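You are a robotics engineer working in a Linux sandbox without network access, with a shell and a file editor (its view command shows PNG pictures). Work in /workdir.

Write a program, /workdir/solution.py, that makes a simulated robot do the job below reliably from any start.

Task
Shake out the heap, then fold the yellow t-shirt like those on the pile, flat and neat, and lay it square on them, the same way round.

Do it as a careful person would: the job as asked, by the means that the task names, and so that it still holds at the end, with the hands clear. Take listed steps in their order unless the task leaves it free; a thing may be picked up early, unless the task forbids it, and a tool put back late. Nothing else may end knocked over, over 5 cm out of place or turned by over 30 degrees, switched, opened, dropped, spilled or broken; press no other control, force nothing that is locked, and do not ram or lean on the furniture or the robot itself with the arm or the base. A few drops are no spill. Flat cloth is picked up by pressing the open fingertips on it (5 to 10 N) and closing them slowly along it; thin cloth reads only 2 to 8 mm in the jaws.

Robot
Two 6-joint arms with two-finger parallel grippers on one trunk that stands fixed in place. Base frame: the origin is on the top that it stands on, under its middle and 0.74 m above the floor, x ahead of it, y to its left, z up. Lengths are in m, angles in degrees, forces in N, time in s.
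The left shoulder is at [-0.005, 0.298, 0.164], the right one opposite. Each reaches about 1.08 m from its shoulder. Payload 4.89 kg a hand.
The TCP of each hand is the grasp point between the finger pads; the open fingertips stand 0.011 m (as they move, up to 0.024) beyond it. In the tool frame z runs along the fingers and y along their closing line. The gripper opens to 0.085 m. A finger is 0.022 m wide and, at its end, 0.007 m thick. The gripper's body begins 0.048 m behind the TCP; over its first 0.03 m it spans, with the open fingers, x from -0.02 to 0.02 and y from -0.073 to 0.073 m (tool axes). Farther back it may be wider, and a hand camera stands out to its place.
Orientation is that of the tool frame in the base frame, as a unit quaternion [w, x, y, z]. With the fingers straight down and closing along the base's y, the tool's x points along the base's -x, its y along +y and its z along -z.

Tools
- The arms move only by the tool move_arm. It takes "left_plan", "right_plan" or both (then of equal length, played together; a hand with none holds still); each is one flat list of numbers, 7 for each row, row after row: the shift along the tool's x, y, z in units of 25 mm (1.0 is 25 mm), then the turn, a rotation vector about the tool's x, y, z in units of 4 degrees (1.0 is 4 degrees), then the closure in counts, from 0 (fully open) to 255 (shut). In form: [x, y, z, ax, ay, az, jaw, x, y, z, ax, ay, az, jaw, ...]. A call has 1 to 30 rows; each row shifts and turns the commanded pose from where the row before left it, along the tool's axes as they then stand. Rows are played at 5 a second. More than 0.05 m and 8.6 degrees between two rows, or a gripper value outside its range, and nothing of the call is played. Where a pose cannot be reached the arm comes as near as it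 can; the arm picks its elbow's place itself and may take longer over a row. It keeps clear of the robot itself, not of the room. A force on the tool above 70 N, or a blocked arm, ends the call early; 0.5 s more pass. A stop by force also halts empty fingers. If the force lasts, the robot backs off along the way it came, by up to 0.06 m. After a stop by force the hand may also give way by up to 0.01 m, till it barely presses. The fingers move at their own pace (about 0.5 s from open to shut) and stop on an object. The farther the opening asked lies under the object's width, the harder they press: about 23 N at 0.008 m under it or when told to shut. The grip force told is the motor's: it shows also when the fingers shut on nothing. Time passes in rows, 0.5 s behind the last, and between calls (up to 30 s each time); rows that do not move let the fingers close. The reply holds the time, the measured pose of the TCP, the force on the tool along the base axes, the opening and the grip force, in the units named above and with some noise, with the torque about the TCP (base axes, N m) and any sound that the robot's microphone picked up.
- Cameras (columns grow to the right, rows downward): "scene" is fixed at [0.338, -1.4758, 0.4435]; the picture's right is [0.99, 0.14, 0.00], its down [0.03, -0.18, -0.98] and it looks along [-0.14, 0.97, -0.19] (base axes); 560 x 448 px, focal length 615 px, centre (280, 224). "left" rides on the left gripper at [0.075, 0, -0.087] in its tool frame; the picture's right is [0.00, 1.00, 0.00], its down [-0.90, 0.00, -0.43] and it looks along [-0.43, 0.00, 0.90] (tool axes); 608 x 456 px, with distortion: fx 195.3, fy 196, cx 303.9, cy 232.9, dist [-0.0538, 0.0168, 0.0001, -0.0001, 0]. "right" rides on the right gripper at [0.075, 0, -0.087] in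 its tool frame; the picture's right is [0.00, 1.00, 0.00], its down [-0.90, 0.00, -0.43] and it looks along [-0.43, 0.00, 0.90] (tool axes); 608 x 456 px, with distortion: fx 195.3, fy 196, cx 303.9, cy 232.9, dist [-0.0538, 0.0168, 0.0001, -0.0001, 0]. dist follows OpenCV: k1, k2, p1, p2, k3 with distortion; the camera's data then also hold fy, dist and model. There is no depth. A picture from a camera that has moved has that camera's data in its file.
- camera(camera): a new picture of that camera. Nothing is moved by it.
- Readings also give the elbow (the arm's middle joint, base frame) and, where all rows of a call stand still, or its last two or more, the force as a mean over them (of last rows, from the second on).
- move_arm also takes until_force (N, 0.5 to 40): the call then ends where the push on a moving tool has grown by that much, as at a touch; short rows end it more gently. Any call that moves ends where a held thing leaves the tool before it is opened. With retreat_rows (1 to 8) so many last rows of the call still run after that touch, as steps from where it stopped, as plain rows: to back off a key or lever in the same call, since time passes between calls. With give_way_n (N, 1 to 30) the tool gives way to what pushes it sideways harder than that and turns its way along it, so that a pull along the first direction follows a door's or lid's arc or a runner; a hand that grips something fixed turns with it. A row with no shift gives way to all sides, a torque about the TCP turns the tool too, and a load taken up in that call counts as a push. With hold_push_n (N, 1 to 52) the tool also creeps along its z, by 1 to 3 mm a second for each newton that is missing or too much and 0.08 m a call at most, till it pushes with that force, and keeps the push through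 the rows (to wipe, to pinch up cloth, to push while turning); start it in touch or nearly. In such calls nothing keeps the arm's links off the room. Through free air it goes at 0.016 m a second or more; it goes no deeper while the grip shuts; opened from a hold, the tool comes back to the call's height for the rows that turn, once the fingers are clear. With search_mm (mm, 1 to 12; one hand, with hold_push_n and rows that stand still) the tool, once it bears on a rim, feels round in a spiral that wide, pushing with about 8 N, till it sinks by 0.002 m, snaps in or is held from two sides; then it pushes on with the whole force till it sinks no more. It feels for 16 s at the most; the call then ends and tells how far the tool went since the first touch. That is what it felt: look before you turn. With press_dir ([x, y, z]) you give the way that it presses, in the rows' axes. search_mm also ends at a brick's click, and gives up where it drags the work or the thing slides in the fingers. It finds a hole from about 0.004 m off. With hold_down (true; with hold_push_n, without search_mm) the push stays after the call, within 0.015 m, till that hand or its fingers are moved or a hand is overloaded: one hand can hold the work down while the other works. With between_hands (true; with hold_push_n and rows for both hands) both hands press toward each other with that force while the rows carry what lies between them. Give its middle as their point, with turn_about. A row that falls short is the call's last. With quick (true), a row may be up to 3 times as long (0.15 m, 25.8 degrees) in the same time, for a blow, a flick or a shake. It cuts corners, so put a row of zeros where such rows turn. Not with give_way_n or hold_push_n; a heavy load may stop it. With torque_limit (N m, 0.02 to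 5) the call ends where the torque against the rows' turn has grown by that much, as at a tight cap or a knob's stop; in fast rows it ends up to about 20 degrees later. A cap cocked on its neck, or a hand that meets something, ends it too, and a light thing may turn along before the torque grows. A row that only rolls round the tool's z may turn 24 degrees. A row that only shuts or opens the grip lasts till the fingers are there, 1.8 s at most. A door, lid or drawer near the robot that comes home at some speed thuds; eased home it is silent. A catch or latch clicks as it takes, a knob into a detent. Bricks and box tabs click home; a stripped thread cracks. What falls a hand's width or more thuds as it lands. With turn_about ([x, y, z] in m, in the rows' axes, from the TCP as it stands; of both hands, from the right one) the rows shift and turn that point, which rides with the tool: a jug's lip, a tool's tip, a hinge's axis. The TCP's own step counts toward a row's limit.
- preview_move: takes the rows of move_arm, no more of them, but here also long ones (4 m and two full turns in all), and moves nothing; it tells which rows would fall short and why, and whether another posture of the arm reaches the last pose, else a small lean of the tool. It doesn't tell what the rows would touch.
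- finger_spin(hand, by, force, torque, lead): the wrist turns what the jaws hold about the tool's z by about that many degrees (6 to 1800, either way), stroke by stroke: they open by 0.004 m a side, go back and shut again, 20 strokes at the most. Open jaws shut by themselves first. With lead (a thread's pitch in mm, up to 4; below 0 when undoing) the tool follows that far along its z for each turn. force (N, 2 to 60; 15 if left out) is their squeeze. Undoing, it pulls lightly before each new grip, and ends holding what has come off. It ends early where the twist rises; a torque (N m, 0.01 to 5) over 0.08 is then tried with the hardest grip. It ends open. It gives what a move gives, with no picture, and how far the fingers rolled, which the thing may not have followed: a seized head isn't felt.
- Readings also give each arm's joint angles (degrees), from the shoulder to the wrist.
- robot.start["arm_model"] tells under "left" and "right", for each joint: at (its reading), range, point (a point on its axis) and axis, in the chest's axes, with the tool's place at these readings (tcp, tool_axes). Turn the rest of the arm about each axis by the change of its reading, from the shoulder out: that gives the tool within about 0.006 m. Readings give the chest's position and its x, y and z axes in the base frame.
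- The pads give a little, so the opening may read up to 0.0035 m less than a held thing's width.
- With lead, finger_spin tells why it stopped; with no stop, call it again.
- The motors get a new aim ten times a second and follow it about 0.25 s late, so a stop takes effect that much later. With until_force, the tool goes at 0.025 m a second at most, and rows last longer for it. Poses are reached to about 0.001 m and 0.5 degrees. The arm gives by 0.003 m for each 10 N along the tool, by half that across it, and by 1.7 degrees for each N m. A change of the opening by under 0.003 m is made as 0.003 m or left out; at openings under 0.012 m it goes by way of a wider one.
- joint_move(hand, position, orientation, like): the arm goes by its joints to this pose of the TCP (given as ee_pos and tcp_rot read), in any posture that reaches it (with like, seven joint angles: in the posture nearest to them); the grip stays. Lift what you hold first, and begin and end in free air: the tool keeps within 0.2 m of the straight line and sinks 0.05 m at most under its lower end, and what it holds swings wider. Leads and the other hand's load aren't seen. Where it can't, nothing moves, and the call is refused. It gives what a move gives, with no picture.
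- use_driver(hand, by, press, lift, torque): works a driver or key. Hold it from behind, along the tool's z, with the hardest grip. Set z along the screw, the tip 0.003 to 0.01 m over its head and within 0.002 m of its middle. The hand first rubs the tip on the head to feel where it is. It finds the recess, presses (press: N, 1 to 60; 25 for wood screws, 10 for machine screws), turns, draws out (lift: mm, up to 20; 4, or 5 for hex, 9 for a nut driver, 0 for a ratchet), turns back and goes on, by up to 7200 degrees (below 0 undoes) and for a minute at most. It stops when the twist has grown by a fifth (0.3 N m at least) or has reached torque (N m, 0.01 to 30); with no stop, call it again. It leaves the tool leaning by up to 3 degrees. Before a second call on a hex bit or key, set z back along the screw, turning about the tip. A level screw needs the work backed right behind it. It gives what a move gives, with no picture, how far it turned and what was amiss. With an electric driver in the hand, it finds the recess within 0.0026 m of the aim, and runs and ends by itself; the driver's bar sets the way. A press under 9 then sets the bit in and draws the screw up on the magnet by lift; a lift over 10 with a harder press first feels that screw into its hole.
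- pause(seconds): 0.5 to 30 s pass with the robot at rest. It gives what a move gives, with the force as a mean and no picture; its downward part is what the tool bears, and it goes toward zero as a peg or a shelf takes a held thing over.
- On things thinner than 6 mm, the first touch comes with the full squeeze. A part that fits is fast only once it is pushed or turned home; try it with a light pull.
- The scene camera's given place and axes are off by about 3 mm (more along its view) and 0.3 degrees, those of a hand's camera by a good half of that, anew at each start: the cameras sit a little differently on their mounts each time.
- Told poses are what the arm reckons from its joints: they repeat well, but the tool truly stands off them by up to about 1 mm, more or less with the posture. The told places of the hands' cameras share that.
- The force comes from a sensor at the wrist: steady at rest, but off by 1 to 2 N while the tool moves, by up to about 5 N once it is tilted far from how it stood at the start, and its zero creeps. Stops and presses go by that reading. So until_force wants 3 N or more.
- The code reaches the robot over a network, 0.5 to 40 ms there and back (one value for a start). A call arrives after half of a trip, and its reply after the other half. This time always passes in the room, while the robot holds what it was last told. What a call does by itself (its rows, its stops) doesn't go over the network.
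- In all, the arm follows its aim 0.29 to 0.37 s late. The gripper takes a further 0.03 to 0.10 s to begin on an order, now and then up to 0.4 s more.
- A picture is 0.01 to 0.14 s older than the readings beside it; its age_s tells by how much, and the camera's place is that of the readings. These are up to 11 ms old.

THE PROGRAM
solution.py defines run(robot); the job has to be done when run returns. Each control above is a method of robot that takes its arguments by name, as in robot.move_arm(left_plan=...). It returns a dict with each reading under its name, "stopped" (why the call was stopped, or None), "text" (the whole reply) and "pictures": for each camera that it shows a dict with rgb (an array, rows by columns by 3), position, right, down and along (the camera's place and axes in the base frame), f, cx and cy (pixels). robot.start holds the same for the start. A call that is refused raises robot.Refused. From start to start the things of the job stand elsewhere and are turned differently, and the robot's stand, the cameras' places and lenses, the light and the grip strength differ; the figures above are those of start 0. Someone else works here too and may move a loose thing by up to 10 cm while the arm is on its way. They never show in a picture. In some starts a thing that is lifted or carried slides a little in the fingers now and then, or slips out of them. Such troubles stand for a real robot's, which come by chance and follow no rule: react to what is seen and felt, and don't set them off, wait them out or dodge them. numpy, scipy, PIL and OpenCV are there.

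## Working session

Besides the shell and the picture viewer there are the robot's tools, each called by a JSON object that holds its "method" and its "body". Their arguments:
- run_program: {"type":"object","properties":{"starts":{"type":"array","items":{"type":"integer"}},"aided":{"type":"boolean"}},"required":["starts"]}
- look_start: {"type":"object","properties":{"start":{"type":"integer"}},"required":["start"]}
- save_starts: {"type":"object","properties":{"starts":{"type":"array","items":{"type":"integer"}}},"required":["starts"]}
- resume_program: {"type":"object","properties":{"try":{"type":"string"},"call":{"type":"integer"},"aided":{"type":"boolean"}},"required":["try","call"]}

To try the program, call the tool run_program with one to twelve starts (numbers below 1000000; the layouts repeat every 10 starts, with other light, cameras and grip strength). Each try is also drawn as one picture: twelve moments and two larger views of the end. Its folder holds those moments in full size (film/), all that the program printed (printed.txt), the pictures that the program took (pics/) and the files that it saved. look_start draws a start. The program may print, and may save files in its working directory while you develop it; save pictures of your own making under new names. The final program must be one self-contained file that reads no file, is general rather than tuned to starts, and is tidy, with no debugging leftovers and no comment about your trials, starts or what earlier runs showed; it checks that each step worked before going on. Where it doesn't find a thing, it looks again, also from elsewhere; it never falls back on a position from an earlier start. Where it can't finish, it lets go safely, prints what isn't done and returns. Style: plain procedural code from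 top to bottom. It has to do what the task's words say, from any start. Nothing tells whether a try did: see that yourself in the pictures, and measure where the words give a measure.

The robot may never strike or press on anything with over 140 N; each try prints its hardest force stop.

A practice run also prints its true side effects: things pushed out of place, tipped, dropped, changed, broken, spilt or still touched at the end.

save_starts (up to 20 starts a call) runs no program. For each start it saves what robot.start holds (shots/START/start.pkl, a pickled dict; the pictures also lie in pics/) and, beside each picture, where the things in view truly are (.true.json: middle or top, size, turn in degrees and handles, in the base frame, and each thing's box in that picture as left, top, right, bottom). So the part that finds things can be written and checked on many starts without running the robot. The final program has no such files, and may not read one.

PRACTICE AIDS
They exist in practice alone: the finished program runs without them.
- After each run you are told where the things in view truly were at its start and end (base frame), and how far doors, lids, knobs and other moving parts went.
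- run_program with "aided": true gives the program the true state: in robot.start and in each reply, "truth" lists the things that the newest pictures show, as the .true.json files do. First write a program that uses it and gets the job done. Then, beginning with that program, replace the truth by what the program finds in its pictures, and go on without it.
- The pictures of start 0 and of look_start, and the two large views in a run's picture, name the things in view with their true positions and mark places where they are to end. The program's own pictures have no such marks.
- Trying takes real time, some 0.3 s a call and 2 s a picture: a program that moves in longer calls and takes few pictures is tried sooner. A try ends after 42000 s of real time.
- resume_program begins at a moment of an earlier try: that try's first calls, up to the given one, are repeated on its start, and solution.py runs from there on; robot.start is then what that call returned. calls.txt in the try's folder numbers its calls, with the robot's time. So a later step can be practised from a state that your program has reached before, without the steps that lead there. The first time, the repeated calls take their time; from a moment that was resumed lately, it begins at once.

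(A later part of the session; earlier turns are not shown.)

```bash
cd /workdir/dev; cat parts/d_see.py parts/f_run.py
```

```text
# ---------------------------------------------------------------- seeing

def project(picture, points):
    ray = points - picture["position"]
    depth = np.maximum(ray @ picture["along"], 1e-3)
    x, y = ray @ picture["right"] / depth, ray @ picture["down"] / depth
    square = np.minimum(x * x + y * y, 6)
    bend = 1 + picture["dist"][0] * square + picture["dist"][1] * square ** 2
    return ((x * bend * picture["f"] + picture["cx"]).astype(np.float32),
            (y * bend * picture["fy"] + picture["cy"]).astype(np.float32))


def morph(mask, operation, radius):
    kernel = cv2.getStructuringElement(cv2.MORPH_ELLIPSE, (2 * round(radius / CELL) + 1,) * 2)
    return cv2.morphologyEx(mask.astype(np.uint8), operation, kernel) > 0


def cells(points):
    return (points - GRID[0, 0]) / CELL


def signed_distance(mask):
    """For each cell, how far it lies outside of the mask (m); negative inside."""
    outside = cv2.distanceTransform((~mask).astype(np.uint8), cv2.DIST_L2, 5)
    inside = cv2.distanceTransform(mask.astype(np.uint8), cv2.DIST_L2, 5)
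    return CELL * np.where(mask, 0.5 - inside, outside - 0.5)


def sample(field, points):
    return ndimage.map_coordinates(field, cells(points).T, order=1, mode="nearest")


def filled(polygon):
    corners = np.round(16 * cells(polygon)[:, ::-1]).astype(np.int32)
    return cv2.fillPoly(np.zeros(GRID.shape[:2], np.uint8), [corners], 1, shift=4) > 0


def top_view(picture, height):
    """The picture laid on the table's grid at this height, sorted into colours."""
    column, row = project(picture, np.dstack([GRID, np.full(GRID.shape[:2], height)]))
    rows, columns = picture["rgb"].shape[:2]
    seen = (column > 1) & (column < columns - 2) & (row > 1) & (row < rows - 2)
    rgb = cv2.remap(picture["rgb"], column, row, cv2.INTER_LINEAR).astype(np.float32)
    rgb = cv2.GaussianBlur(rgb, (0, 0), 0.6) + 4
    table = seen & (rgb.max(2) < 1.35 * rgb.min(2)) & (rgb.sum(2) > 150)
    if table.sum() < 100:
        raise Trouble("the camera does not see the table")
    red, green, blue = np.moveaxis(rgb / np.median(rgb[table], 0), 2, 0)
    warm = seen & (red > 1.6 * blue) & (red > 0.3)
    red_band = morph(warm & (green < 0.58 * red), cv2.MORPH_OPEN, 0.004)
    blue_band = seen & (blue > 1.22 * red) & (green < 1.38 * red) & (blue > 0.4) & (signed_distance(red_band) < 0.07)
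    stripes = morph(red_band | morph(blue_band, cv2.MORPH_OPEN, 0.004), cv2.MORPH_CLOSE, 0.026)
    cloth = ndimage.binary_fill_holes(morph(warm | stripes, cv2.MORPH_CLOSE, 0.006))
    return {"cloth": morph(cloth, cv2.MORPH_OPEN, 0.004), "red": red_band, "seen": seen,
            "dark": morph(red + green + blue < 1.15, cv2.MORPH_DILATE, 0.004),
            "eye": np.array(picture["position"]), "height": height}


def patches(view, without=False):
    """The separate pieces of cloth in a view, the largest first."""
    labels, count = ndimage.label(morph(view["cloth"] & ~np.bool_(without), cv2.MORPH_OPEN, 0.004))
    found = []
    for label in range(1, count + 1):
        mask = labels == label
        if mask.sum() * CELL ** 2 < 0.006:
            continue
        contour = max(cv2.findContours(mask.astype(np.uint8), cv2.RETR_EXTERNAL, cv2.CHAIN_APPROX_NONE)[0], key=len)
        found.append({"points": GRID[mask], "outline": GRID[contour[::4, 0, 1], contour[::4, 0, 0]],
                      "distance": signed_distance(mask), "red": GRID[mask & view["red"]],
                      "centre": GRID[mask].mean(0), "area": mask.sum() * CELL ** 2,
                      "whole": view["seen"][morph(mask, cv2.MORPH_DILATE, 0.004)].all()})
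    return sorted(found, key=lambda patch: -patch["area"])


def measure(patch, rough):
    """A patch as a box that is headed roughly this way: where its ends are, its size and how ragged it is."""
    points, direction, middle = patch["points"], rough, patch["centre"]
    for _ in range(3):
        along, across = (points - middle) @ heading(direction), (points - middle) @ heading(direction + 90)
        stations = np.linspace(along.min() + 0.025, along.max() - 0.04, 14)
        slices = [across[np.abs(along - station) < 0.004] for station in stations]
        low, high = np.array([s.min(initial=1) for s in slices]), np.array([s.max(initial=-1) for s in slices])
        slope, offset = stats.theilslopes((low + high) / 2, stations)[:2]
        middle = middle + offset * heading(direction + 90)
        direction += np.degrees(np.arctan(slope))
    width = np.median(high - low) + CELL / 2
    back = np.median([along[np.abs(across - lane * width) < 0.004].min(initial=0) for lane in (-0.3, -0.15, 0, 0.15, 0.3)])
    front = np.mean([along[across * side > 0].max(initial=0) for side in (1, -1)])
    return {"heading": direction, "back": middle + back * heading(direction), "length": front - back, "width": width,
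            "centre": middle + (back + front) / 2 * heading(direction),
            "ragged": max(np.abs(across).max() - width / 2, back - along.min()),
            "fill": patch["area"] / (width * (front - back))}


def corners(box):
    along, across = heading(box["heading"]) * box["length"] / 2, heading(box["heading"] + 90) * box["width"] / 2
    return box["centre"] + np.array([along + across, along - across, -along - across, across - along])


def print_pose(patch, rough):
    """The middle of the print's red band, and the heading square to the band that is nearest to this one."""
    axis = bearing(np.linalg.eigh(np.cov(patch["red"].T))[1][:, 0])
    return patch["red"].mean(0), nearest_way(axis, rough)


def as_packet(patch):
    """A folded shirt's box, headed toward its collar, or None if the patch is no folded shirt."""
    if len(patch["red"]) * CELL ** 2 < 0.0012:
        return None
    middle, axis = print_pose(patch, bearing(patch["centre"] - patch["red"].mean(0)))
    box = measure(patch, wrap(axis))
    box["print"] = middle, wrap(axis)
    squarish = 0.9 < box["length"] / box["width"] < 1.7
    return box if patch["whole"] and squarish and box["fill"] > 0.85 and box["ragged"] < 0.03 else None


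def pile_shadow(view):
    """The cells of a view that the pile covers."""
    foot = corners(state["pile"])
    eye = view["eye"]
    top = eye[:2] + (foot - eye[:2]) * (eye[2] - view["height"]) / (eye[2] - PILE_TOP)
    hull = cv2.convexHull(np.vstack([foot, top]).astype(np.float32))[:, 0]
    return morph(filled(hull), cv2.MORPH_DILATE, 0.012)


def place(pose, points):
    """Where points of the pattern lie for a pose (x, y, collar's heading, then perhaps a fold line)."""
    points = np.array(points, float)
    if len(pose) > 3:
        normal = heading(pose[3])
        points = points - 2 * np.maximum(points @ normal - pose[4], 0)[..., None] * normal
    return pose[:2] + points @ np.array([heading(pose[2] - 90), -heading(pose[2])])


def misfit(pose, patch):
    """Distances from the patch's outline to the pattern's, and of the pattern's beyond the patch."""
    points = (patch["outline"] - pose[:2]) @ np.array([heading(pose[2] - 90), -heading(pose[2])]).T
    distance = sample(state["pattern"], points + PATTERN_ORIGIN)
    if len(pose) > 3:
        normal = heading(pose[3])
        beyond = points @ normal - pose[4]
        mirrored = sample(state["pattern"], points - 2 * beyond[:, None] * normal + PATTERN_ORIGIN)
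        distance = np.maximum(np.minimum(distance, mirrored), beyond)
    return np.concatenate([distance + CELL / 2, np.maximum(sample(patch["distance"], place(pose, state["rim"])), 0)])


def refine(pose, patch):
    """The nearest pose that fits the patch best, and the root mean square of what is left."""
    scale = np.array([0.01, 0.01, 3, 3, 0.01])[:len(pose)]
    shift = optimize.least_squares(lambda s: misfit(pose + (s - 50) * scale, patch), np.full(len(pose), 50.0),
                                   diff_step=1e-3, loss="soft_l1", f_scale=0.004, max_nfev=25).x
    pose = pose + (shift - 50) * scale
    return pose, np.sqrt(np.mean(misfit(pose, patch) ** 2))


def recognise(patch, folds):
    """Fit the pattern to a patch, starting from each of these fold lines; an empty one stands for none."""
    fits = []
    for fold in folds:
        guesses = []
        for direction in range(0, 360, 15):
            pose = np.array([0, 0, direction, *fold], float)
            pose[:2] = patch["centre"] - place(pose, state["rim"]).mean(0)
            guesses.append(pose)
        guesses.sort(key=lambda guess: np.abs(misfit(guess, patch)).sum())
        fits += [refine(guess, patch) for guess in guesses[:3]]
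    return min(fits, key=lambda fit: fit[1])


def tip_near(patch, point, outward):
    """The point of the outline near this one that stands out farthest."""
    offsets = patch["outline"] - point
    return patch["outline"][np.argmax(offsets @ outward - 8 * dot(offsets, offsets))]


def draw_pattern():
    half = np.array([(0.0, 0.018), (0.03, 0.014), NECK, SHOULDER, SLEEVE, CUFF, ARMPIT, HEM])
    polygon = np.vstack([half, half[:0:-1] * [-1, 1]])
    state["pattern"] = signed_distance(filled(polygon + PATTERN_ORIGIN))
    state["rim"] = np.vstack([np.linspace(a, b, int(np.linalg.norm(b - a) / 0.015) + 1, endpoint=False)
                              for a, b in zip(polygon, np.roll(polygon, -1, 0))])


# ---------------------------------------------------------------- the job

def put_down():
    """Lay down whatever the hands still hold, and let go of it."""
    held = [hand for hand in (0, 1) if state["holding"][hand] and has_cloth(hand)]
    state["holding"] = [hand in held for hand in (0, 1)]
    try:
        if held and state["poses"][held, 2].max() > 0.14:
            if len(held) == 2:
                let_go([held.pop()])
            stroke = [state["poses"][held[0]]] + trailing_stroke(held[0])
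            keys = choose([{held[0]: stroke}], [FIXED, LOOSE, LOOSE, SET_DOWN])[1]
            travel(keys[0])
            follow(keys[1:])
        elif held:
            low = state["poses"].copy()
            on_pile = signed_distance(filled(corners(state["pile"])))
            low[held, 2] = np.minimum(low[held, 2], 0.03 + PILE_TOP * (sample(on_pile, low[held, :2]) < 0.06))
            follow([low], hands=held)
    finally:
        if held:
            let_go(held)


def one_round(spot):
    """Look at the shirt and take the job one stage further, noting what is still undone."""
    shirt = find_shirt(spot)
    packet = neat_packet(shirt)
    if not packet:
        state["undone"] = "the shirt is not spread out, not folded and not on the pile"
        pose = next_spreading_step(shirt)
        if pose is None:
            return
        state["undone"] = "the shirt is not folded neatly and not on the pile"
        shirt = fold(shirt, pose)
        packet = neat_packet(shirt)
        check(packet, "the folded shirt is not neat")
    state["undone"] = "the folded shirt does not lie square on the pile"
    find_pile()
    draw_onto_pile(shirt, packet)
    for _ in range(3):
        patch, box = packet_on_pile(packet)
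        if overhang(box) < SQUARE:
            state["undone"] = None
            return
        shift_on_pile(patch, box)


def run(robot):
    begin(robot)
    draw_pattern()
    state["undone"], spot = "the pile was not found", None
    for _ in range(ROUNDS):
        try:
            put_down()
            if not state["undone"] or state["reply"]["clock"] > PATIENCE:
                break
            if spot is None:
                heap = shirt_in(find_pile(), 0.02)
                spot = heap["centre"] if heap else (0.15, -0.2)
            else:
                spot = (0.41, -0.1)
            one_round(spot)
        except (Trouble, robot.Refused) as trouble:
            print("Going back a step:", trouble)
    try:
        put_down()
    except (Trouble, robot.Refused) as trouble:
        print("While letting go:", trouble)
    if state["undone"]:
        print("Not done:", state["undone"])
```

```bash
cd /workdir/dev; cat parts/e_steps.py
```

```text
# ---------------------------------------------------------------- looking for things

def photo(hand):
    return state["robot"].camera(camera=HANDS[hand])["pictures"][HANDS[hand]]


def look(spot, height=0.41):
    """Bring a free hand's camera over a spot of the table and take a picture."""
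    hand = 1 if state["holding"][0] else 0
    x = np.clip(spot[0] - 0.02, 0.22, 0.42)
    roll = max(0.0, 4 + np.degrees(np.arctan2(x - spot[0], height + 0.1)))
    pose = pose_at((x + 0.075 - 0.002 * roll, np.clip(spot[1], -0.25, 0.3 if x > 0.3 else 0.15)), height, 0, 0, roll, 0.085)
    travel(choose([{hand: [pose]}], [VIEW], either_way=False)[1][0])
    return photo(hand)


def find_pile():
    """Look for the pile, where it was last seen and then elsewhere; returns the picture that shows it."""
    spots = [state["pile"]["centre"]] if "pile" in state else []
    for spot in spots + [(0.13, 0.15), (0.13, -0.15), (0.42, 0.2), (0.42, -0.2)]:
        for _ in range(2):
            picture = look(spot, 0.33)
            boxes = [box for box in map(as_packet, patches(top_view(picture, PILE_TOP - 0.004))) if box]
            if not boxes:
                break
            box = min(boxes, key=lambda box: np.linalg.norm(box["centre"] - spot))
            if np.linalg.norm(box["centre"] - spot) < 0.08:
                state["pile"] = box
                return picture
            spot = box["centre"]
    raise Trouble("the pile is not to be seen")


def shirt_in(picture, height=0.004):
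    view = top_view(picture, height)
    return next(iter(patches(view, pile_shadow(view))), None)


def find_shirt(spot, height=0.004):
    """Look at the shirt from right above it, beginning at this spot."""
    others = [(0.42, -0.15), (0.15, -0.2), (0.42, 0.3), (0.15, 0.2)]
    for _ in range(6):
        shirt = shirt_in(look(spot), height)
        if shirt and shirt["whole"] and np.linalg.norm(shirt["centre"] - spot) < 0.14:
            return shirt
        if shirt:
            spot = shirt["centre"]
        elif others:
            spot = others.pop(0)
    raise Trouble("the shirt is not to be seen")


def still_there(shirt, hand, height):
    """Whether the cloth under a hovering hand lies as it did in the last look."""
    view = top_view(photo(hand), height + 0.006)
    near = view["seen"] & ~view["dark"] & (np.linalg.norm(GRID - state["poses"][hand, :2], axis=-1) < 0.06)
    inside, outside = near & (shirt["distance"] < -0.008), near & (shirt["distance"] > 0.03)
    return (inside & ~view["cloth"]).sum() + (outside & view["cloth"]).sum() < 0.35 * near.sum() + 1


def take(shirt, options, freedom, thick=False):
    """Pinch the shirt where the best option begins; returns its hands and the key poses that follow."""
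    option, keys = choose(options, freedom)
    hands = [hand for hand in sorted(option) if not state["holding"][hand]]
    hover = keys[0].copy()
    hover[hands, 2] += 0.13 if thick else 0.08
    travel(hover)
    if not still_there(shirt, hands[0], keys[0, hands[0], 2]):
        raise Trouble("the shirt is no longer where it was seen")
    pinch(keys[0], hands, thick)
    keys[1:, sorted(option), 6] = 0
    return sorted(option), keys[1:]


# ---------------------------------------------------------------- shaking out

def end_grip(shirt, end):
    """A point just inside an end of the shirt, and the heading from the end to it."""
    inward = unit(shirt["points"][np.linalg.norm(shirt["points"] - end, axis=1) < 0.06].mean(0) - end)
    return end + 0.02 * inward, bearing(inward)


def far_ends(shirt, origin):
    """Ends of the shirt that lie apart from each other, those farthest from the origin first."""
    outline, ends = shirt["outline"], []
    for point in outline[np.argsort(-np.linalg.norm(outline - origin, axis=1))]:
        if all(np.linalg.norm(point - end) > 0.06 for end in ends):
            ends.append(point)
    return ends[:8]


def trailing_stroke(hand):
    """From high up, down and across the table, so that what hangs from the hand comes to lie behind it."""
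    side = SIDE[hand]
    return [pose_at((0.45, -0.15 * side), 0.565, -90 * side, 0, -50),
            pose_at((0.45, 0.1 * side), 0.3, -90 * side, 0, -20),
            pose_at((0.45, 0.4 * side), 0.025, -90 * side, 0, -10)]


def draw_out(shirt, choices, thick=False):
    """Lift the shirt by one end, shake it and lay it out at full length.  The hand keeps its hold."""
    options = []
    for hand, end in choices:
        point, inward = end_grip(shirt, end)
        turn = nearest_way(inward, -70 * SIDE[hand])
        options.append({hand: [pose_at(point, 0, turn, gap=0.06), pose_at(point, 0.15, turn)] + trailing_stroke(hand)})
    hands, keys = take(shirt, options, [(0, 0, 0, 15, 0, 6), LOOSE, LOOSE, LOOSE, SET_DOWN], thick)
    lift_and_shake(keys[:2], hands)
    follow(keys[2:], step=0.06, quick=True)
    return hands[0]


def lay_down(keys, onward):
    """Lift the shirt with both hands, draw it taut, shake it and lay it down along the keys."""
    width, held = spacing(keys[2]), spacing(state["poses"])
    lifting = spaced(keys[:3], min(held, width))
    if held < width - 0.012:
        follow(lifting, step=0.07, quick=True)
        if follow(keys[2:3], until_force=3):
            width = spacing(state["poses"]) - 0.012
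        lifting = spaced(keys[2:3], width)
    lift_and_shake(lifting, [0, 1])
    follow(spaced(keys[3:], width), step=0.04)
    let_go([0, 1], onward)


def spread_between_ends(shirt, end):
    """With one end held, take the other and lay the shirt down doubled along that line."""
    point, inward = end_grip(shirt, end)
    option = {}
    for hand, side in enumerate(SIDE):
        start = state["poses"][hand]
        if not state["holding"][hand]:
            start = pose_at(point, 0, nearest_way(inward, -90 * side), gap=0.06)
        turn = -90 * side - 10
        path = [((0.42, 0.0), 0.32, -15), ((0.29, -0.04), 0.43, -20), ((0.24, -0.04), 0.33, -20),
                ((0.4, -0.08), 0.17, -15), ((0.545, -0.11), 0.02, -10)]
        option[hand] = [start, pose_at(start, 0.12, start[3])] + [
            pose_at(middle + 0.265 * side * heading(80), z, turn, 0, roll) for middle, z, roll in path]
    lay_down(take(shirt, [option], [(0, 0, 0, 15, 0, 6)] + [CARRY] * 5 + [SET_DOWN])[1], None)


def shake_out(shirt, choices):
    """Hang the shirt by an end, then by its lowest end, and so on, till it is held across its longest span."""
    state["side_lays"] = 0
    for lift in range(3):
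        holder = draw_out(shirt, choices, thick=lift == 0 and shirt["area"] < 0.06)
        held = state["poses"][holder, :2].copy()
        shirt = find_shirt((0.45, 0.15 * SIDE[holder]))
        ends = far_ends(shirt, held)
        if np.linalg.norm(ends[0] - held) > LONG_SPAN or lift == 2:
            return spread_between_ends(shirt, ends[0])
        let_go([holder])
        choices = [(1 - holder, end) for end in ends[:2]]


def side_grips(shirt, pose, side):
    """Where the inner finger goes at the sleeve's tip and the hem's corner of a side, with the ways out and up."""
    grips, marks = [], np.array([SLEEVE, HEM]) * [side, 1]
    for mark, slant, rise in zip(marks, (0, -1), (-0.003, 0.017)):
        tip, inner, lower = place(pose, mark + [(0, 0), (-0.002 * side, 0), (0, 0.002)])
        outward, upward = unit(tip - inner), unit(tip - lower)
        if at_fold(pose, mark):
            tip = tip_near(shirt, tip, unit(tip - shirt["centre"]))
            way = end_grip(shirt, tip)[1]
            up = nearest_way(way + 90, bearing(np.subtract(*place(pose, marks))))
            grips.append((tip + min(BITE, 0.028) * heading(way), -heading(way), heading(up)))
        else:
            tip = tip_near(shirt, tip, unit(outward + slant * upward))
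            grips.append((tip - BITE * outward + rise * upward, outward, upward))
    return grips


def spreading_place():
    """The pose in which the shirt is to be spread, clear of the pile."""
    pose, pile = SPREAD_POSE.copy(), signed_distance(filled(corners(state["pile"])))
    while pose[1] > 0.02 and sample(pile, place(pose, state["rim"])).min() < 0.015:
        pose[1] -= 0.01
    return pose


def lay_sideways(shirt, pose, side):
    """Hang the shirt by the sleeve and hem of one side and lay it down flat where it is to be folded."""
    goal = spreading_place()
    ends = np.array([(SLEEVE[0] - BITE, SLEEVE[1] + 0.003), (HEM[0] - BITE, HEM[1] - 0.017)])
    paths = ([(0.36, 0.38), (0.48, 0.53), (0.48, 0.47), (0.35, 0.37), (0.21, 0.25), (0.07, 0.1), (0, LAY_HEIGHT)],
             [(0.27, 0.31), (0.35, 0.445), (0.35, 0.385), (0.31, 0.29), (0.195, 0.19), (0.065, 0.075), (0, LAY_HEIGHT)])
    option = {}
    for hand, (inner, outward, upward) in enumerate(side_grips(shirt, pose, side)):
        turn = goal[2] - 180 + wrap(bearing(upward) - goal[2])
        option[hand] = [pose_at(inner + GAP / 2 * outward, 0, turn, gap=GAP), pose_at(inner - 0.02 * outward, 0.1, turn)]
        for (behind, z), lean in zip(paths[hand], (0, 0, 0, 0, -10, -12, -10)):
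            option[hand].append(pose_at(place(goal, ends[hand] - [behind, 0]), z, goal[2] - 180, lean))
    lay_down(take(shirt, [option], [ON_CLOTH] + [CARRY] * 7 + [SET_DOWN])[1], goal[2] - 90)
    state["side_lays"] += 1


def at_fold(pose, corner):
    """Whether the shirt is doubled along a line through this corner of the pattern."""
    return len(pose) > 3 and abs(corner @ heading(pose[3]) - pose[4]) < 0.035


def lies_free(pose, corner):
    """Whether no other part of a doubled shirt lies over or under this corner of the pattern."""
    point = corner - [np.sign(corner[0]) * BITE, 0]
    other = point - 2 * (point @ heading(pose[3]) - pose[4]) * heading(pose[3])
    return at_fold(pose, corner) or sample(state["pattern"], other[None] + PATTERN_ORIGIN)[0] > 0.01


def shows(shirt, pose, corner):
    """Whether the outline reaches out to this corner of the pattern."""
    return sample(shirt["distance"], place(pose, [corner]))[0] < 0.06


def next_spreading_step(shirt):
    """Do what brings the shirt nearer to lying flat on its front; returns its pose once it does."""
    pose, error = recognise(shirt, [()])
    goal = spreading_place()
    face_up = len(shirt["red"]) * CELL ** 2 > 0.0008
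    placed = np.linalg.norm(pose[:2] - goal[:2]) < 0.07 and abs(wrap(pose[2] - goal[2])) < 15
    if placed and not face_up and is_flat(shirt, pose, error):
        return pose
    tips = [np.array(corner) * [side, 1] for corner in (SLEEVE, HEM) for side in (1, -1)]
    if error < (0.035 if placed and state["side_lays"] else 0.016):
        free = [shows(shirt, pose, tip) for tip in tips]
    else:
        pose, error = recognise(shirt, FOLD_LINES)
        free = [error < 0.0115 and lies_free(pose, tip) for tip in tips]
    sides = [side for i, side in enumerate((1, -1)) if free[i] and free[i + 2] and state["side_lays"] < 4]
    for side in sides[::-1] if face_up else sides:
        try:
            return lay_sideways(shirt, pose, side)
        except OutOfReach:
            pass
    ends = [tip_near(shirt, tip, unit(tip - shirt["centre"])) for tip in place(pose, tips)[free]]
    shake_out(shirt, [(hand, end) for end in ends + far_ends(shirt, shirt["centre"]) for hand in (0, 1)])


def is_flat(shirt, pose, error):
    return error < FLAT


# ---------------------------------------------------------------- folding

def fold_over(shirt, starts, ends, rise, lean, height, orders):
    """Pinch the shirt at two points and carry them over in an arc to two others."""
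    way = unit((ends - starts).sum(0))
    phases = np.linspace(0, 1, 6)
    strokes = []
    for start, end in zip(starts, ends):
        start = start - GAP / 2 * way
        strokes.append([pose_at(start + (end - start) * (1 - np.cos(np.pi * t)) / 2,
                                rise * np.linalg.norm(end - start) / 2 * np.sin(np.pi * t) + height * t,
                                bearing(way) - 90, -lean * np.clip(1.7 * t - 0.7, 0, 1), gap=GAP) for t in phases])
    options = [dict(zip(order, strokes)) for order in orders]
    follow(take(shirt, options, [ON_CLOTH] + [CARRY] * 4 + [SET_DOWN])[1], step=0.03)
    let_go([0, 1], bearing(way))


def fold_side(shirt, pose, side):
    """Fold a sleeve and its side over the back; returns the shirt and its pose afterwards."""
    starts = np.array([grip[0] for grip in side_grips(shirt, pose, side)])
    outward = side * heading(pose[2] - 90)
    beyond = (starts - pose[:2]) @ outward - state["pile"]["width"] / 2
    fold_over(shirt, starts, starts - (2 * beyond[:, None] - SIDE_ALLOWANCE) * outward, 0.8, 40, 0.014, [(0, 1)])
    return find_shirt(shirt["centre"], 0.006)


def fold_in_half(shirt, strip):
    """Fold the collar down to the hem, so that the front comes up."""
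    upward, across = heading(strip["heading"]), heading(strip["heading"] + 90)
    lanes = strip["back"] + np.outer([1, -1], across) * (strip["width"] / 2 - 0.02)
    depth = BITE + 0.011
    landing = strip["length"] - 2 * state["pile"]["length"] - HALF_ALLOWANCE + depth
    fold_over(shirt, lanes + (strip["length"] - depth) * upward, lanes + landing * upward, 0.7, 32, 0.022, [(0, 1), (1, 0)])
    return find_shirt(strip["back"] + 0.1 * upward, 0.012)


def fold(shirt, pose):
    """Fold the flat shirt like those on the pile, checking each fold."""
    pile = state["pile"]
    shirt = fold_side(shirt, pose, -1)
    pose, error = refine(np.append(pose, [180, pile["width"] / 2]), shirt)
    check(error < 0.012 and abs(pose[4] - pile["width"] / 2) < 0.03, "the first side did not fold over cleanly")
    shirt = fold_side(shirt, pose[:3], 1)
    strip = measure(shirt, pose[2])
    check(abs(strip["width"] - pile["width"]) < 0.02 and strip["ragged"] < 0.018, "the second side did not fold over cleanly")
    return fold_in_half(shirt, strip)


def neat_packet(shirt):
    """The shirt's box if it lies folded to the size of the pile, else None."""
    packet = as_packet(shirt)
    if packet and packet["ragged"] < 0.018 and all(abs(packet[k] - state["pile"][k]) < 0.025 for k in ("width", "length")):
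        return packet


# ---------------------------------------------------------------- stacking

def draw_onto_pile(shirt, packet):
    """Pinch the folded edge and draw the shirt like a trailer round to the pile's front and up onto it."""
    pile = state["pile"]
    first, last = -heading(packet["heading"]), -heading(pile["heading"])
    start = packet["back"] - TRAIL * first
    end = pile["back"] - (pile["length"] + 0.03 + TRAIL) * last
    reach = np.linalg.norm(end - start)
    curve = interpolate.CubicHermiteSpline([0, 1], [start, end], [0.7 * reach * first, 1.3 * reach * last])
    phases = np.linspace(0, 1, 10)
    turns = np.degrees(np.unwrap([np.radians(bearing(way)) for way in curve(phases, 1)])) + 90
    points = curve(phases) + (TRAIL - PACKET_BITE) * unit(curve(phases, 1))
    stroke = [pose_at(points[0], 0, turns[0], gap=PACKET_GAP)]
    for point, turn, z, lean in zip(points[1:], turns[1:], [0.025] * 7 + [0.035, 0.075], [20] + [35] * 8):
        stroke.append(pose_at(point, z, turn, lean))
    for short, z in ((pile["length"] - 0.03, 0.1), (0.11, 0.085), (0.04, 0.07), (0, PILE_TOP + 0.014)):
        stroke.append(pose_at(pile["back"] - (short + PACKET_LEAD) * last, z, turns[-1], 35))
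    freedom = [ON_CLOTH] + [(0, 0, 0, 8, 20, 15)] * 12 + [SET_DOWN]
    hands, keys = take(shirt, [{1: stroke}], freedom, thick=True)
    follow(keys, step=0.035)
    let_go(hands)


def packet_on_pile(packet):
    """Look at the pile; returns the patch there and the box of the folded shirt on it, found by its print."""
    pile = state["pile"]
    found = [patch for patch in patches(top_view(look(pile["centre"], 0.35), PILE_TOP + 0.016)) if len(patch["red"]) > 200]
    check(found, "the folded shirt is not to be seen on the pile")
    middle, axis = print_pose(found[0], pile["heading"])
    turn = axis - packet["print"][1]
    box = dict(packet, heading=wrap(packet["heading"] + turn), print=(middle, axis))
    for name in ("centre", "back"):
        offset = packet[name] - packet["print"][0]
        box[name] = middle + offset[0] * heading(turn) + offset[1] * heading(turn + 90)
    return found[0], box


def overhang(box):
    """How far the corners of a box are from those of the pile, along the pile's edges."""
    axes = np.array([heading(state["pile"]["heading"]), heading(state["pile"]["heading"] + 90)])
    return np.abs((corners(box) - corners(state["pile"])) @ axes.T).max()


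def shift_on_pile(patch, box):
    """Pinch the folded edge once more and draw it to the pile's edge."""
    pile = state["pile"]
    start = box["back"] + PACKET_BITE * heading(box["heading"])
    end = pile["back"] + PACKET_LEAD * heading(pile["heading"])
    stroke = [pose_at(start, PILE_TOP, box["heading"] + 270, gap=PACKET_GAP),
              pose_at((start + end) / 2, PILE_TOP + 0.03, pile["heading"] + 270, 15),
              pose_at(end, PILE_TOP + 0.014, pile["heading"] + 270, 30)]
    hands, keys = take(patch, [{1: stroke}], [ON_CLOTH, SET_DOWN, SET_DOWN], thick=True)
    follow(keys, step=0.02)
    let_go(hands)


def check(good, otherwise):
    if not good:
        raise Trouble(otherwise)
```

```bash
cd /workdir/dev; cat lab.py l1.py ex.py z_a.py z_log.py build.sh sub.py lv.py
```

```text
"""cloth-only experiments: hands are pairs of pins"""
import numpy as np,cv2,time,pickle,os,sys
from cloth import Cloth
import rend
from multiprocessing import Pool
np.set_printoptions(precision=3,suppress=True,linewidth=200)
hd=lambda a:np.array([np.cos(np.radians(a)),np.sin(np.radians(a)),0.])
UP=np.array([0,0,1.])
class Lab:
    def __init__(s,**kw):
        s.cl=Cloth(**{**dict(h=0.016,dt=0.001,B=4e-6),**kw}); s.g=[]
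    def at(s,u,v): return s.cl.X[[s.cl.near(u,v,1),s.cl.near(u,v,-1)]].mean(0).astype(float)
    def grab(s,pts):
        """pts: (xy, yaw of the pads' width)"""
        s.g=[]; s.pose=[]
        for p,a in pts:
            T=[];W=[];L=[]
            for o in(-0.008,0.008):
                q=np.r_[p[:2],1]+o*hd(a); t,k,w=s.cl.cast(q,-UP)
                for i in range(len(t)): T.append(k[i]); W.append(w[i]); L.append((o,0.002*(len(t)-1-i),1-t[i]))
            if not T: raise KeyError('missed')
            s.g.append((T,W,np.array(L))); s.pose.append(np.r_[p[:2],0.001,a])
        s.pose=np.array(s.pose); s.f1=s.pose.copy(); s.f2=s.pose.copy(); s.k=0
    def targets(s):
        return np.concatenate([p[:3]+L[:,:1]*hd(p[3])+(L[:,1:2]*s.k+L[:,2:]*(1-s.k))*UP for p,(T,W,L) in zip(s.f2,s.g)])
    def move(s,goal,speed=0.2,T=None):
        goal=np.array(goal,float); T=T or max(0.2,np.linalg.norm((goal-s.pose)[:,:3],axis=1).max()/speed,np.abs((goal-s.pose)[:,3]).max()/70); n=int(np.ceil(T/0.02)); a=s.pose.copy()
        TT=np.concatenate([g[0] for g in s.g]); WW=np.concatenate([g[1] for g in s.g])
        for i in range(1,n+1):
            p=s.targets(); s.f1+=(a+(goal-a)*i/n-s.f1)*0.18; s.f2+=(s.f1-s.f2)*0.18; s.k+=(1-s.k)*0.15; s.cl.step(0.02,(TT,WW,p,s.targets()))
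        s.pose=goal
    def wait(s,T): s.move(s.pose,T=T)
    def drop(s): s.wait(0.4); s.cl.step(0.5); s.g=[]
    def score(s):
        X=s.cl.X[:,:2].astype(float); U=s.cl.uv-s.cl.uv.mean(0); Xc=X-X.mean(0); a,_,b=np.linalg.svd(U.T@Xc); e=np.linalg.norm(U@(a@b)-Xc,axis=1)
        return np.sqrt((e**2).mean()),e.max()
    def picture(s,label='',res=0.003):
        X=s.cl.X; F=s.cl.F; im=np.full((220,220,3),150,np.uint8); c=X[:,:2].mean(0); P=((X[:,:2]-c)/res+110)[:,::-1]*16
        n=np.cross(X[F[:,1]]-X[F[:,0]],X[F[:,2]]-X[F[:,0]]); n/=np.linalg.norm(n,axis=1,keepdims=True)+1e-12; n*=np.sign(n[:,2:]+1e-9)
        sh=np.clip(0.25+0.75*(n@[0.3,0.45,0.84]),0.1,1)*np.clip(0.8+8*X[F,2].mean(1),0,1.1)
        for t in np.argsort(X[F,2].mean(1)): cv2.fillConvexPoly(im,P[F[t]].astype(np.int32),(np.array([230,190,40] if s.cl.side[t]<0 else [230,130,60])*sh[t]).tolist(),shift=4)
        cv2.putText(im,label,(2,12),0,0.4,(0,0,0)); return im
def sheet(f,ims,n):
    ims=list(ims)+[ims[0]*0]*(-len(ims)%n); cv2.imwrite(f,np.concatenate([np.concatenate(ims[i:i+n],1) for i in range(0,len(ims),n)],0)[:,:,::-1])
def fold(L,normal,off,over):
    """the flat shirt doubled along a line of its pattern"""
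    cl=L.cl; uv=cl.uv; n=hd(normal)[:2]; d=uv@n-off; r=0.005; a=np.clip((d+np.pi*r/2)/r,0,np.pi); rr=r-cl.sd*0.001*over
    along=np.where(a<=0,d,np.where(a>=np.pi,-d,-np.pi*r/2+rr*np.sin(a))); z=(r-rr*np.cos(a))*over; p=uv+(along-d)[:,None]*n
    cl.set(np.c_[0.3+p[:,0],-p[:,1],z-z.min()+0.0012]); cl.step(0.5)
def start(L,kind):
    if kind=='flat': L.cl.flat(0.3,0,90,1); L.cl.step(0.1)
    if kind[0]=='T': fold(L,-90,-0.105,1 if kind[1]=='+' else -1)
    if kind[0]=='D': fold(L,53,0.2,1 if kind[1]=='+' else -1)
    if kind[0]=='E': fold(L,53+180,-0.2,1 if kind[1]=='+' else -1)
def side_lay(L,side=1,tilt=0,pre=None,turn=0,shake=0.07,drag=0.0,speed=0.2,snap=None,sleeve=(0.215,0.113),hem=(0.13,0.398),slack=0.0):
    S,H=L.at(sleeve[0]*side,sleeve[1]),L.at(hem[0]*side,hem[1]); w=np.hypot(sleeve[0]-hem[0],sleeve[1]-hem[1])-slack; base=np.degrees(np.arctan2(sleeve[0]-hem[0],hem[1]-sleeve[1]))
    ax=np.degrees(np.arctan2(*(S-H)[1::-1])); L.grab([(S,ax),(H,ax)]); mid=(S+H)/2*[1,1,0]; e=hd(ax); f=hd(ax-90+180*turn)
    def pair(c,z,t):
        a=np.radians(base-t); d=e*np.cos(a)+UP*np.sin(a); return [np.r_[c+z*UP+w/2*d,ax],np.r_[c+z*UP-w/2*d,ax]]
    c=mid*0.5+L.cl.X.mean(0)*[0.5,0.5,0]; h=np.linalg.norm((S-H)[:2]); L.move(L.pose+[0,0,0.1,0],0.35)
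    L.move(pair(c,0.49,tilt if pre is None else pre),0.35); top=L.pose.copy(); L.wait(0.2)
    for _ in range(2): L.move(top-[0,0,shake,0],T=0.2); L.move(top,T=0.2)
    L.wait(0.5)
    if pre is not None: L.move(pair(c,0.49,tilt),0.2)
    q=np.array([L.at(*p) for p in((0,0.02),(-0.24*side,0.11),(-0.157*side,0.415))])-L.pose[0,:3]; hang=np.c_[q@e,q@f,q[:,2]]
    a=np.radians(base-tilt); lead=np.array([1,-1])*w/2*np.sin(a); wide=np.array([1,-1])*w/2*np.cos(a)
    for behind,z in [(0.415,0.42),(0.33,0.33),(0.2,0.22),(0.068,0.088),(0,0.008)]:
        k=np.clip((z-0.008)/0.3,0,1); up=np.sin(np.pi/2*k)*0.999**0; fw=np.cos(np.pi/2*k)
        L.move([np.r_[c+(0.415-behind+drag*(1-z/0.42)+l*fw)*f+x*e+(z+l*up)*UP,ax] for l,x in zip(lead,wide)],speed)
    L.drop(); return hang
from lab import *
def one(a):
    B,kind,turn,kw=a; L=Lab(B=B); start(L,kind); side=-1 if kind[0] in 'DE' else 1
    L.cl.X[:,0]-=1.5; L.cl.dirty=1; hang=side_lay(L,side,turn=turn,**kw); r,m=L.score(); print(a,hang.ravel(),'rms %.1f max %.0f'%(r*1000,m*1000),flush=True); return L.picture('%g %s %d %.0f'%(B,kind,turn,r*1000))
if __name__=='__main__':
    t=time.time(); sheet('/tmp/a.png',Pool(2).map(one,[(B,k,t,{}) for B in(3e-6,8e-6,2e-5) for k,t in(('flat',0),('flat',1),('T+',0),('T+',1),('D+',0),('D-',0))],1),6); print(time.time()-t)
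import sys; sys.path.insert(0,'/workdir/dev')
import mock
from mock import Mock, Cloth, rend, sheet, os, pickle
from multiprocessing import Pool
import glob, time
exec(''.join(open(f).read() for f in sorted(glob.glob('/workdir/dev/parts/[a-y]_*.py'))))
np.set_printoptions(precision=3,suppress=True,linewidth=200)
def setup(seed=0,flat=None,free=False,**kw):
    cl=Cloth(**kw)
    if flat: cl.flat(*flat)
    m=Mock(seed,cl,'keep' if flat else None)
    if free: m.say=lambda *a:0; m.free=True
    begin(m); return m,cl


# ================================================================ practice settings (not part of the program)
SPREAD_HOURS, FOLD_HOURS = 2.9, 3.9
def variant(number):
    k = number % 12
    gap, bite = [(0.04, 0.025), (0.03, 0.03), (0.04, 0.042)][k % 3]
    return dict(GAP=gap, BITE=bite, STROKE=[0.025, 0.0][k // 3 % 2], CLOSING_ROWS=[1, 3][k // 6], PACKET_BITE=[0.01, 0.033][k % 2], FRONT=k in (3, 4, 10))
def is_flat(shirt, pose, error):
    return error < (0.007 if state['side_lays'] < 2 else 0.013 if hours() < 2.3 else 0.02)
def check(good, otherwise):
    if not good:
        say('CHECK FAILED', otherwise)
        if 'side' not in otherwise: raise Trouble(otherwise)
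strict_packet = neat_packet
def neat_packet(shirt):
    packet = strict_packet(shirt)
    if not packet and 'not folded neatly' in state['undone'] and len(shirt['red']) > 200 and shirt['area'] < 0.06:
        middle, axis = print_pose(shirt, -75); packet = measure(shirt, axis); packet['print'] = middle, axis; say('LENIENT PACKET', rounded(packet))
    return packet
strict_shift = shift_on_pile
def shift_on_pile(patch, box):
    if LOG['folded']: raise TimeUp('second shift')
    LOG['folded'] = True; strict_shift(patch, box)
strict_on_pile = packet_on_pile
def packet_on_pile(packet):
    try: return strict_on_pile(packet)
    except Trouble as e: raise TimeUp(str(e))
natural_shake = shake_out
def shake_out(shirt, choices):
    if FRONT and shirt['area'] < 0.06 and shirt['centre'][0] < 0.25 and LOG['n'] < 12:
        choices = [c for c in choices if c[1][1] > -0.275]
    return natural_shake(shirt, choices)


# ================================================================ practice log (not part of the program)
import os, pickle, time
np.set_printoptions(precision=3, suppress=True, linewidth=250)
G = globals(); LOG = dict(n=0, t0=time.time(), where=[], folded=False)
class TimeUp(BaseException): pass
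def hours(): return (time.time() - LOG['t0']) / 3600
def say(*a): print('%6.1f %5.0f #%-3d' % (state['reply']['clock'], hours() * 3600, LOG['n']), *a, flush=True)
class Logged:
    def __init__(s, robot): s.r, s.start, s.Refused = robot, robot.start, robot.Refused
    def camera(s, camera, tag=None):
        r = s.r.camera(camera=camera); LOG['n'] += 1; pic = dict(r['pictures'][camera]); tag = tag or LOG['where'][-1]
        pic['png'] = cv2.imencode('.png', pic.pop('rgb')[:, :, ::-1])[1]
        pickle.dump(dict(pic=pic, truth=r.get('truth'), clock=state['reply']['clock'], poses=state['poses'].copy(), where=list(LOG['where']), pile=state.get('pile')), open('log_%03d_%s_%s.pkl' % (LOG['n'], tag, camera), 'wb'))
        if tag in ('look', 'end'):
            for t in r.get('truth') or []: say('   truth', {k: v for k, v in t.items() if k != 'corners'})
        return r
    def move_arm(s, **k):
        r = s.r.move_arm(**k); LOG['n'] += 1; state['reply'] = r; w = LOG['where']
        extra = [l for l in r['text'].split('\n') if not l.startswith(('clock', 'left_', 'right_', 'chest', 'head pan')) and 'joints allow' not in l]
        busy = any(state['holding']) or w[-1:] in (['pinch'], ['let_go'])
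        if busy or extra: say('   ', '/'.join(w[-2:]), len(k.get('left_plan', k.get('right_plan'))) // 7, *['| %s %s F %s %.4f' % (h[0], r[h + '_ee_pos'], r[h + '_contact_force'], r[h + '_opening']) for h in HANDS if h + '_plan' in k], *extra)
        if busy:
            for c in ['scene'] * (w[-1] != 'pinch') + [h for h in HANDS if h + '_plan' in k]: s.camera(c, 'x-' + w[-1])
        return r
def traced(name, before=None, after=None):
    f = G[name]
    def g(*a, **k):
        if before: before(*a)
        LOG['where'].append(name)
        try: r = f(*a, **k)
        except Trouble as e:
            say(name, 'TROUBLE', e); raise
        finally: LOG['where'].pop()
        if after: after(r, *a)
        return r
    G[name] = g
def cap(limit, name):
    def before(*a):
        if hours() > limit and not any(state['holding']): raise TimeUp(name)
        say('>>', name, *[np.round(x, 3).tolist() for x in a if isinstance(x, (int, np.ndarray))])
    return before
def rounded(box): return {k: np.round(v, 3).tolist() for k, v in box.items() if k != 'print'}
for name in ('look', 'pinch', 'let_go', 'still_there', 'lay_down', 'lift_and_shake', 'travel', 'take'): traced(name)
for name in ('draw_out', 'spread_between_ends', 'lay_sideways'): traced(name, cap(SPREAD_HOURS, name))
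for name in ('fold_over', 'draw_onto_pile', 'shift_on_pile'): traced(name, cap(FOLD_HOURS, name))
traced('recognise', None, lambda r, p, f: say('   fit', r[0], '%.1f mm' % (r[1] * 1000), 'red', len(p['red']), 'area %.4f' % p['area']))
traced('find_pile', None, lambda r: say('   pile', rounded(state['pile'])))
traced('packet_on_pile', None, lambda r, p: say('   on pile', rounded(r[1]), 'overhang %.3f' % overhang(r[1])))
traced('fold_in_half', lambda s, strip: say('   strip', rounded(strip)))
traced('neat_packet', None, lambda r, s: as_packet(s) and say('   packet', rounded(as_packet(s)), bool(r)))
traced('far_ends', None, lambda r, s, o: say('   span %.3f' % np.linalg.norm(r[0] - o)))
job = run
def run(robot):
    here = os.getcwd(); number = int(here.split('start')[-1]) if 'start' in here else 0
    chosen = variant(number); G.update(chosen); print(chosen); logged = Logged(robot)
    try: job(logged)
    except TimeUp as e: print('TIME UP before', e)
    logged.camera('scene', 'end'); logged.camera('left', 'end'); say('end')
#!/bin/sh
# build.sh [settings]: the program, with the practice log if settings are named
cd /workdir/dev; cat parts/[a-f]_*.py > ../solution.py
[ -n "$1" ] && cat $1 z_log.py >> ../solution.py
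wc -l ../solution.py
def sub(f,a,b):
    p='/workdir/dev/parts/'+f; s=open(p).read(); assert s.count(a)==1,(s.count(a),a); open(p,'w').write(s.replace(a,b))
def between(f,a,b,new):
    p='/workdir/dev/parts/'+f; s=open(p).read(); i=s.index(a); j=s.index(b,i) if b else len(s); open(p,'w').write(s[:i]+new+s[j:])
"""viewer of the practice logs"""
import vis,glob,pickle,cv2,numpy as np,sys,re
def load(f):
    d=pickle.load(open(f,'rb')); p=d['pic']; p['rgb']=cv2.imdecode(p['png'],1)[:,:,::-1].copy()
    for k in('position','right','down','along'): p[k]=np.array(p[k])
    d['n']=int(re.search(r'log_(\d+)',f).group(1)); d['f']=f
    d['shirt']=next((t for t in d['truth'] or [] if t['name']=='yellow t-shirt'),None); return d
def logs(run,pat='*'): return sorted(glob.glob('/workdir/runs/%s/log_*_%s.pkl'%(run,pat)))
def top(d,box=(0.08,0.7,-0.42,0.22),res=0.002,z=0.005,label='',marks=True):
    x0,x1,y0,y1=box; im=vis.topview(d['pic'],x0,x1,y0,y1,z=z,res=res,grid=False)[:round((x1-x0)/res),:round((y1-y0)/res)].copy()
    t=d['shirt']
    if t and marks:
        for p,n in zip(t['own_corners']+[t['neck']],['H0','H1','S0','S1','N']):
            c=(int((p[1]-y0)/res),int((p[0]-x0)/res)); cv2.circle(im,c,2,(255,0,255),-1); cv2.putText(im,n,(c[0]+3,c[1]),0,0.35,(255,0,255))
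    cv2.putText(im,label,(3,12),0,0.45,(0,0,255)); return im
def sheet(f,ims,n):
    h=max(i.shape[0] for i in ims); w=max(i.shape[1] for i in ims); ims=[np.pad(i,((0,h-i.shape[0]),(0,w-i.shape[1]),(0,0))) for i in ims]
    ims+=[np.zeros_like(ims[0])]*(-len(ims)%n); vis.save(f,np.concatenate([np.concatenate(ims[i:i+n],1) for i in range(0,len(ims),n)],0))
if __name__=='__main__':
    ims=[]
    for run in sys.argv[1:]:
        for f in logs(run,'look_*')[2:]:
            d=load(f)
            if d['pic']['position'][0]>0.3: ims.append(top(d,(0.08,0.7,-0.42,0.2) if d['pic']['position'][1]<0.08 else (0.08,0.7,-0.14,0.48),label='%s #%d'%(run[-2:],d['n'])))
    sheet('/tmp/a.png',ims,6)
```

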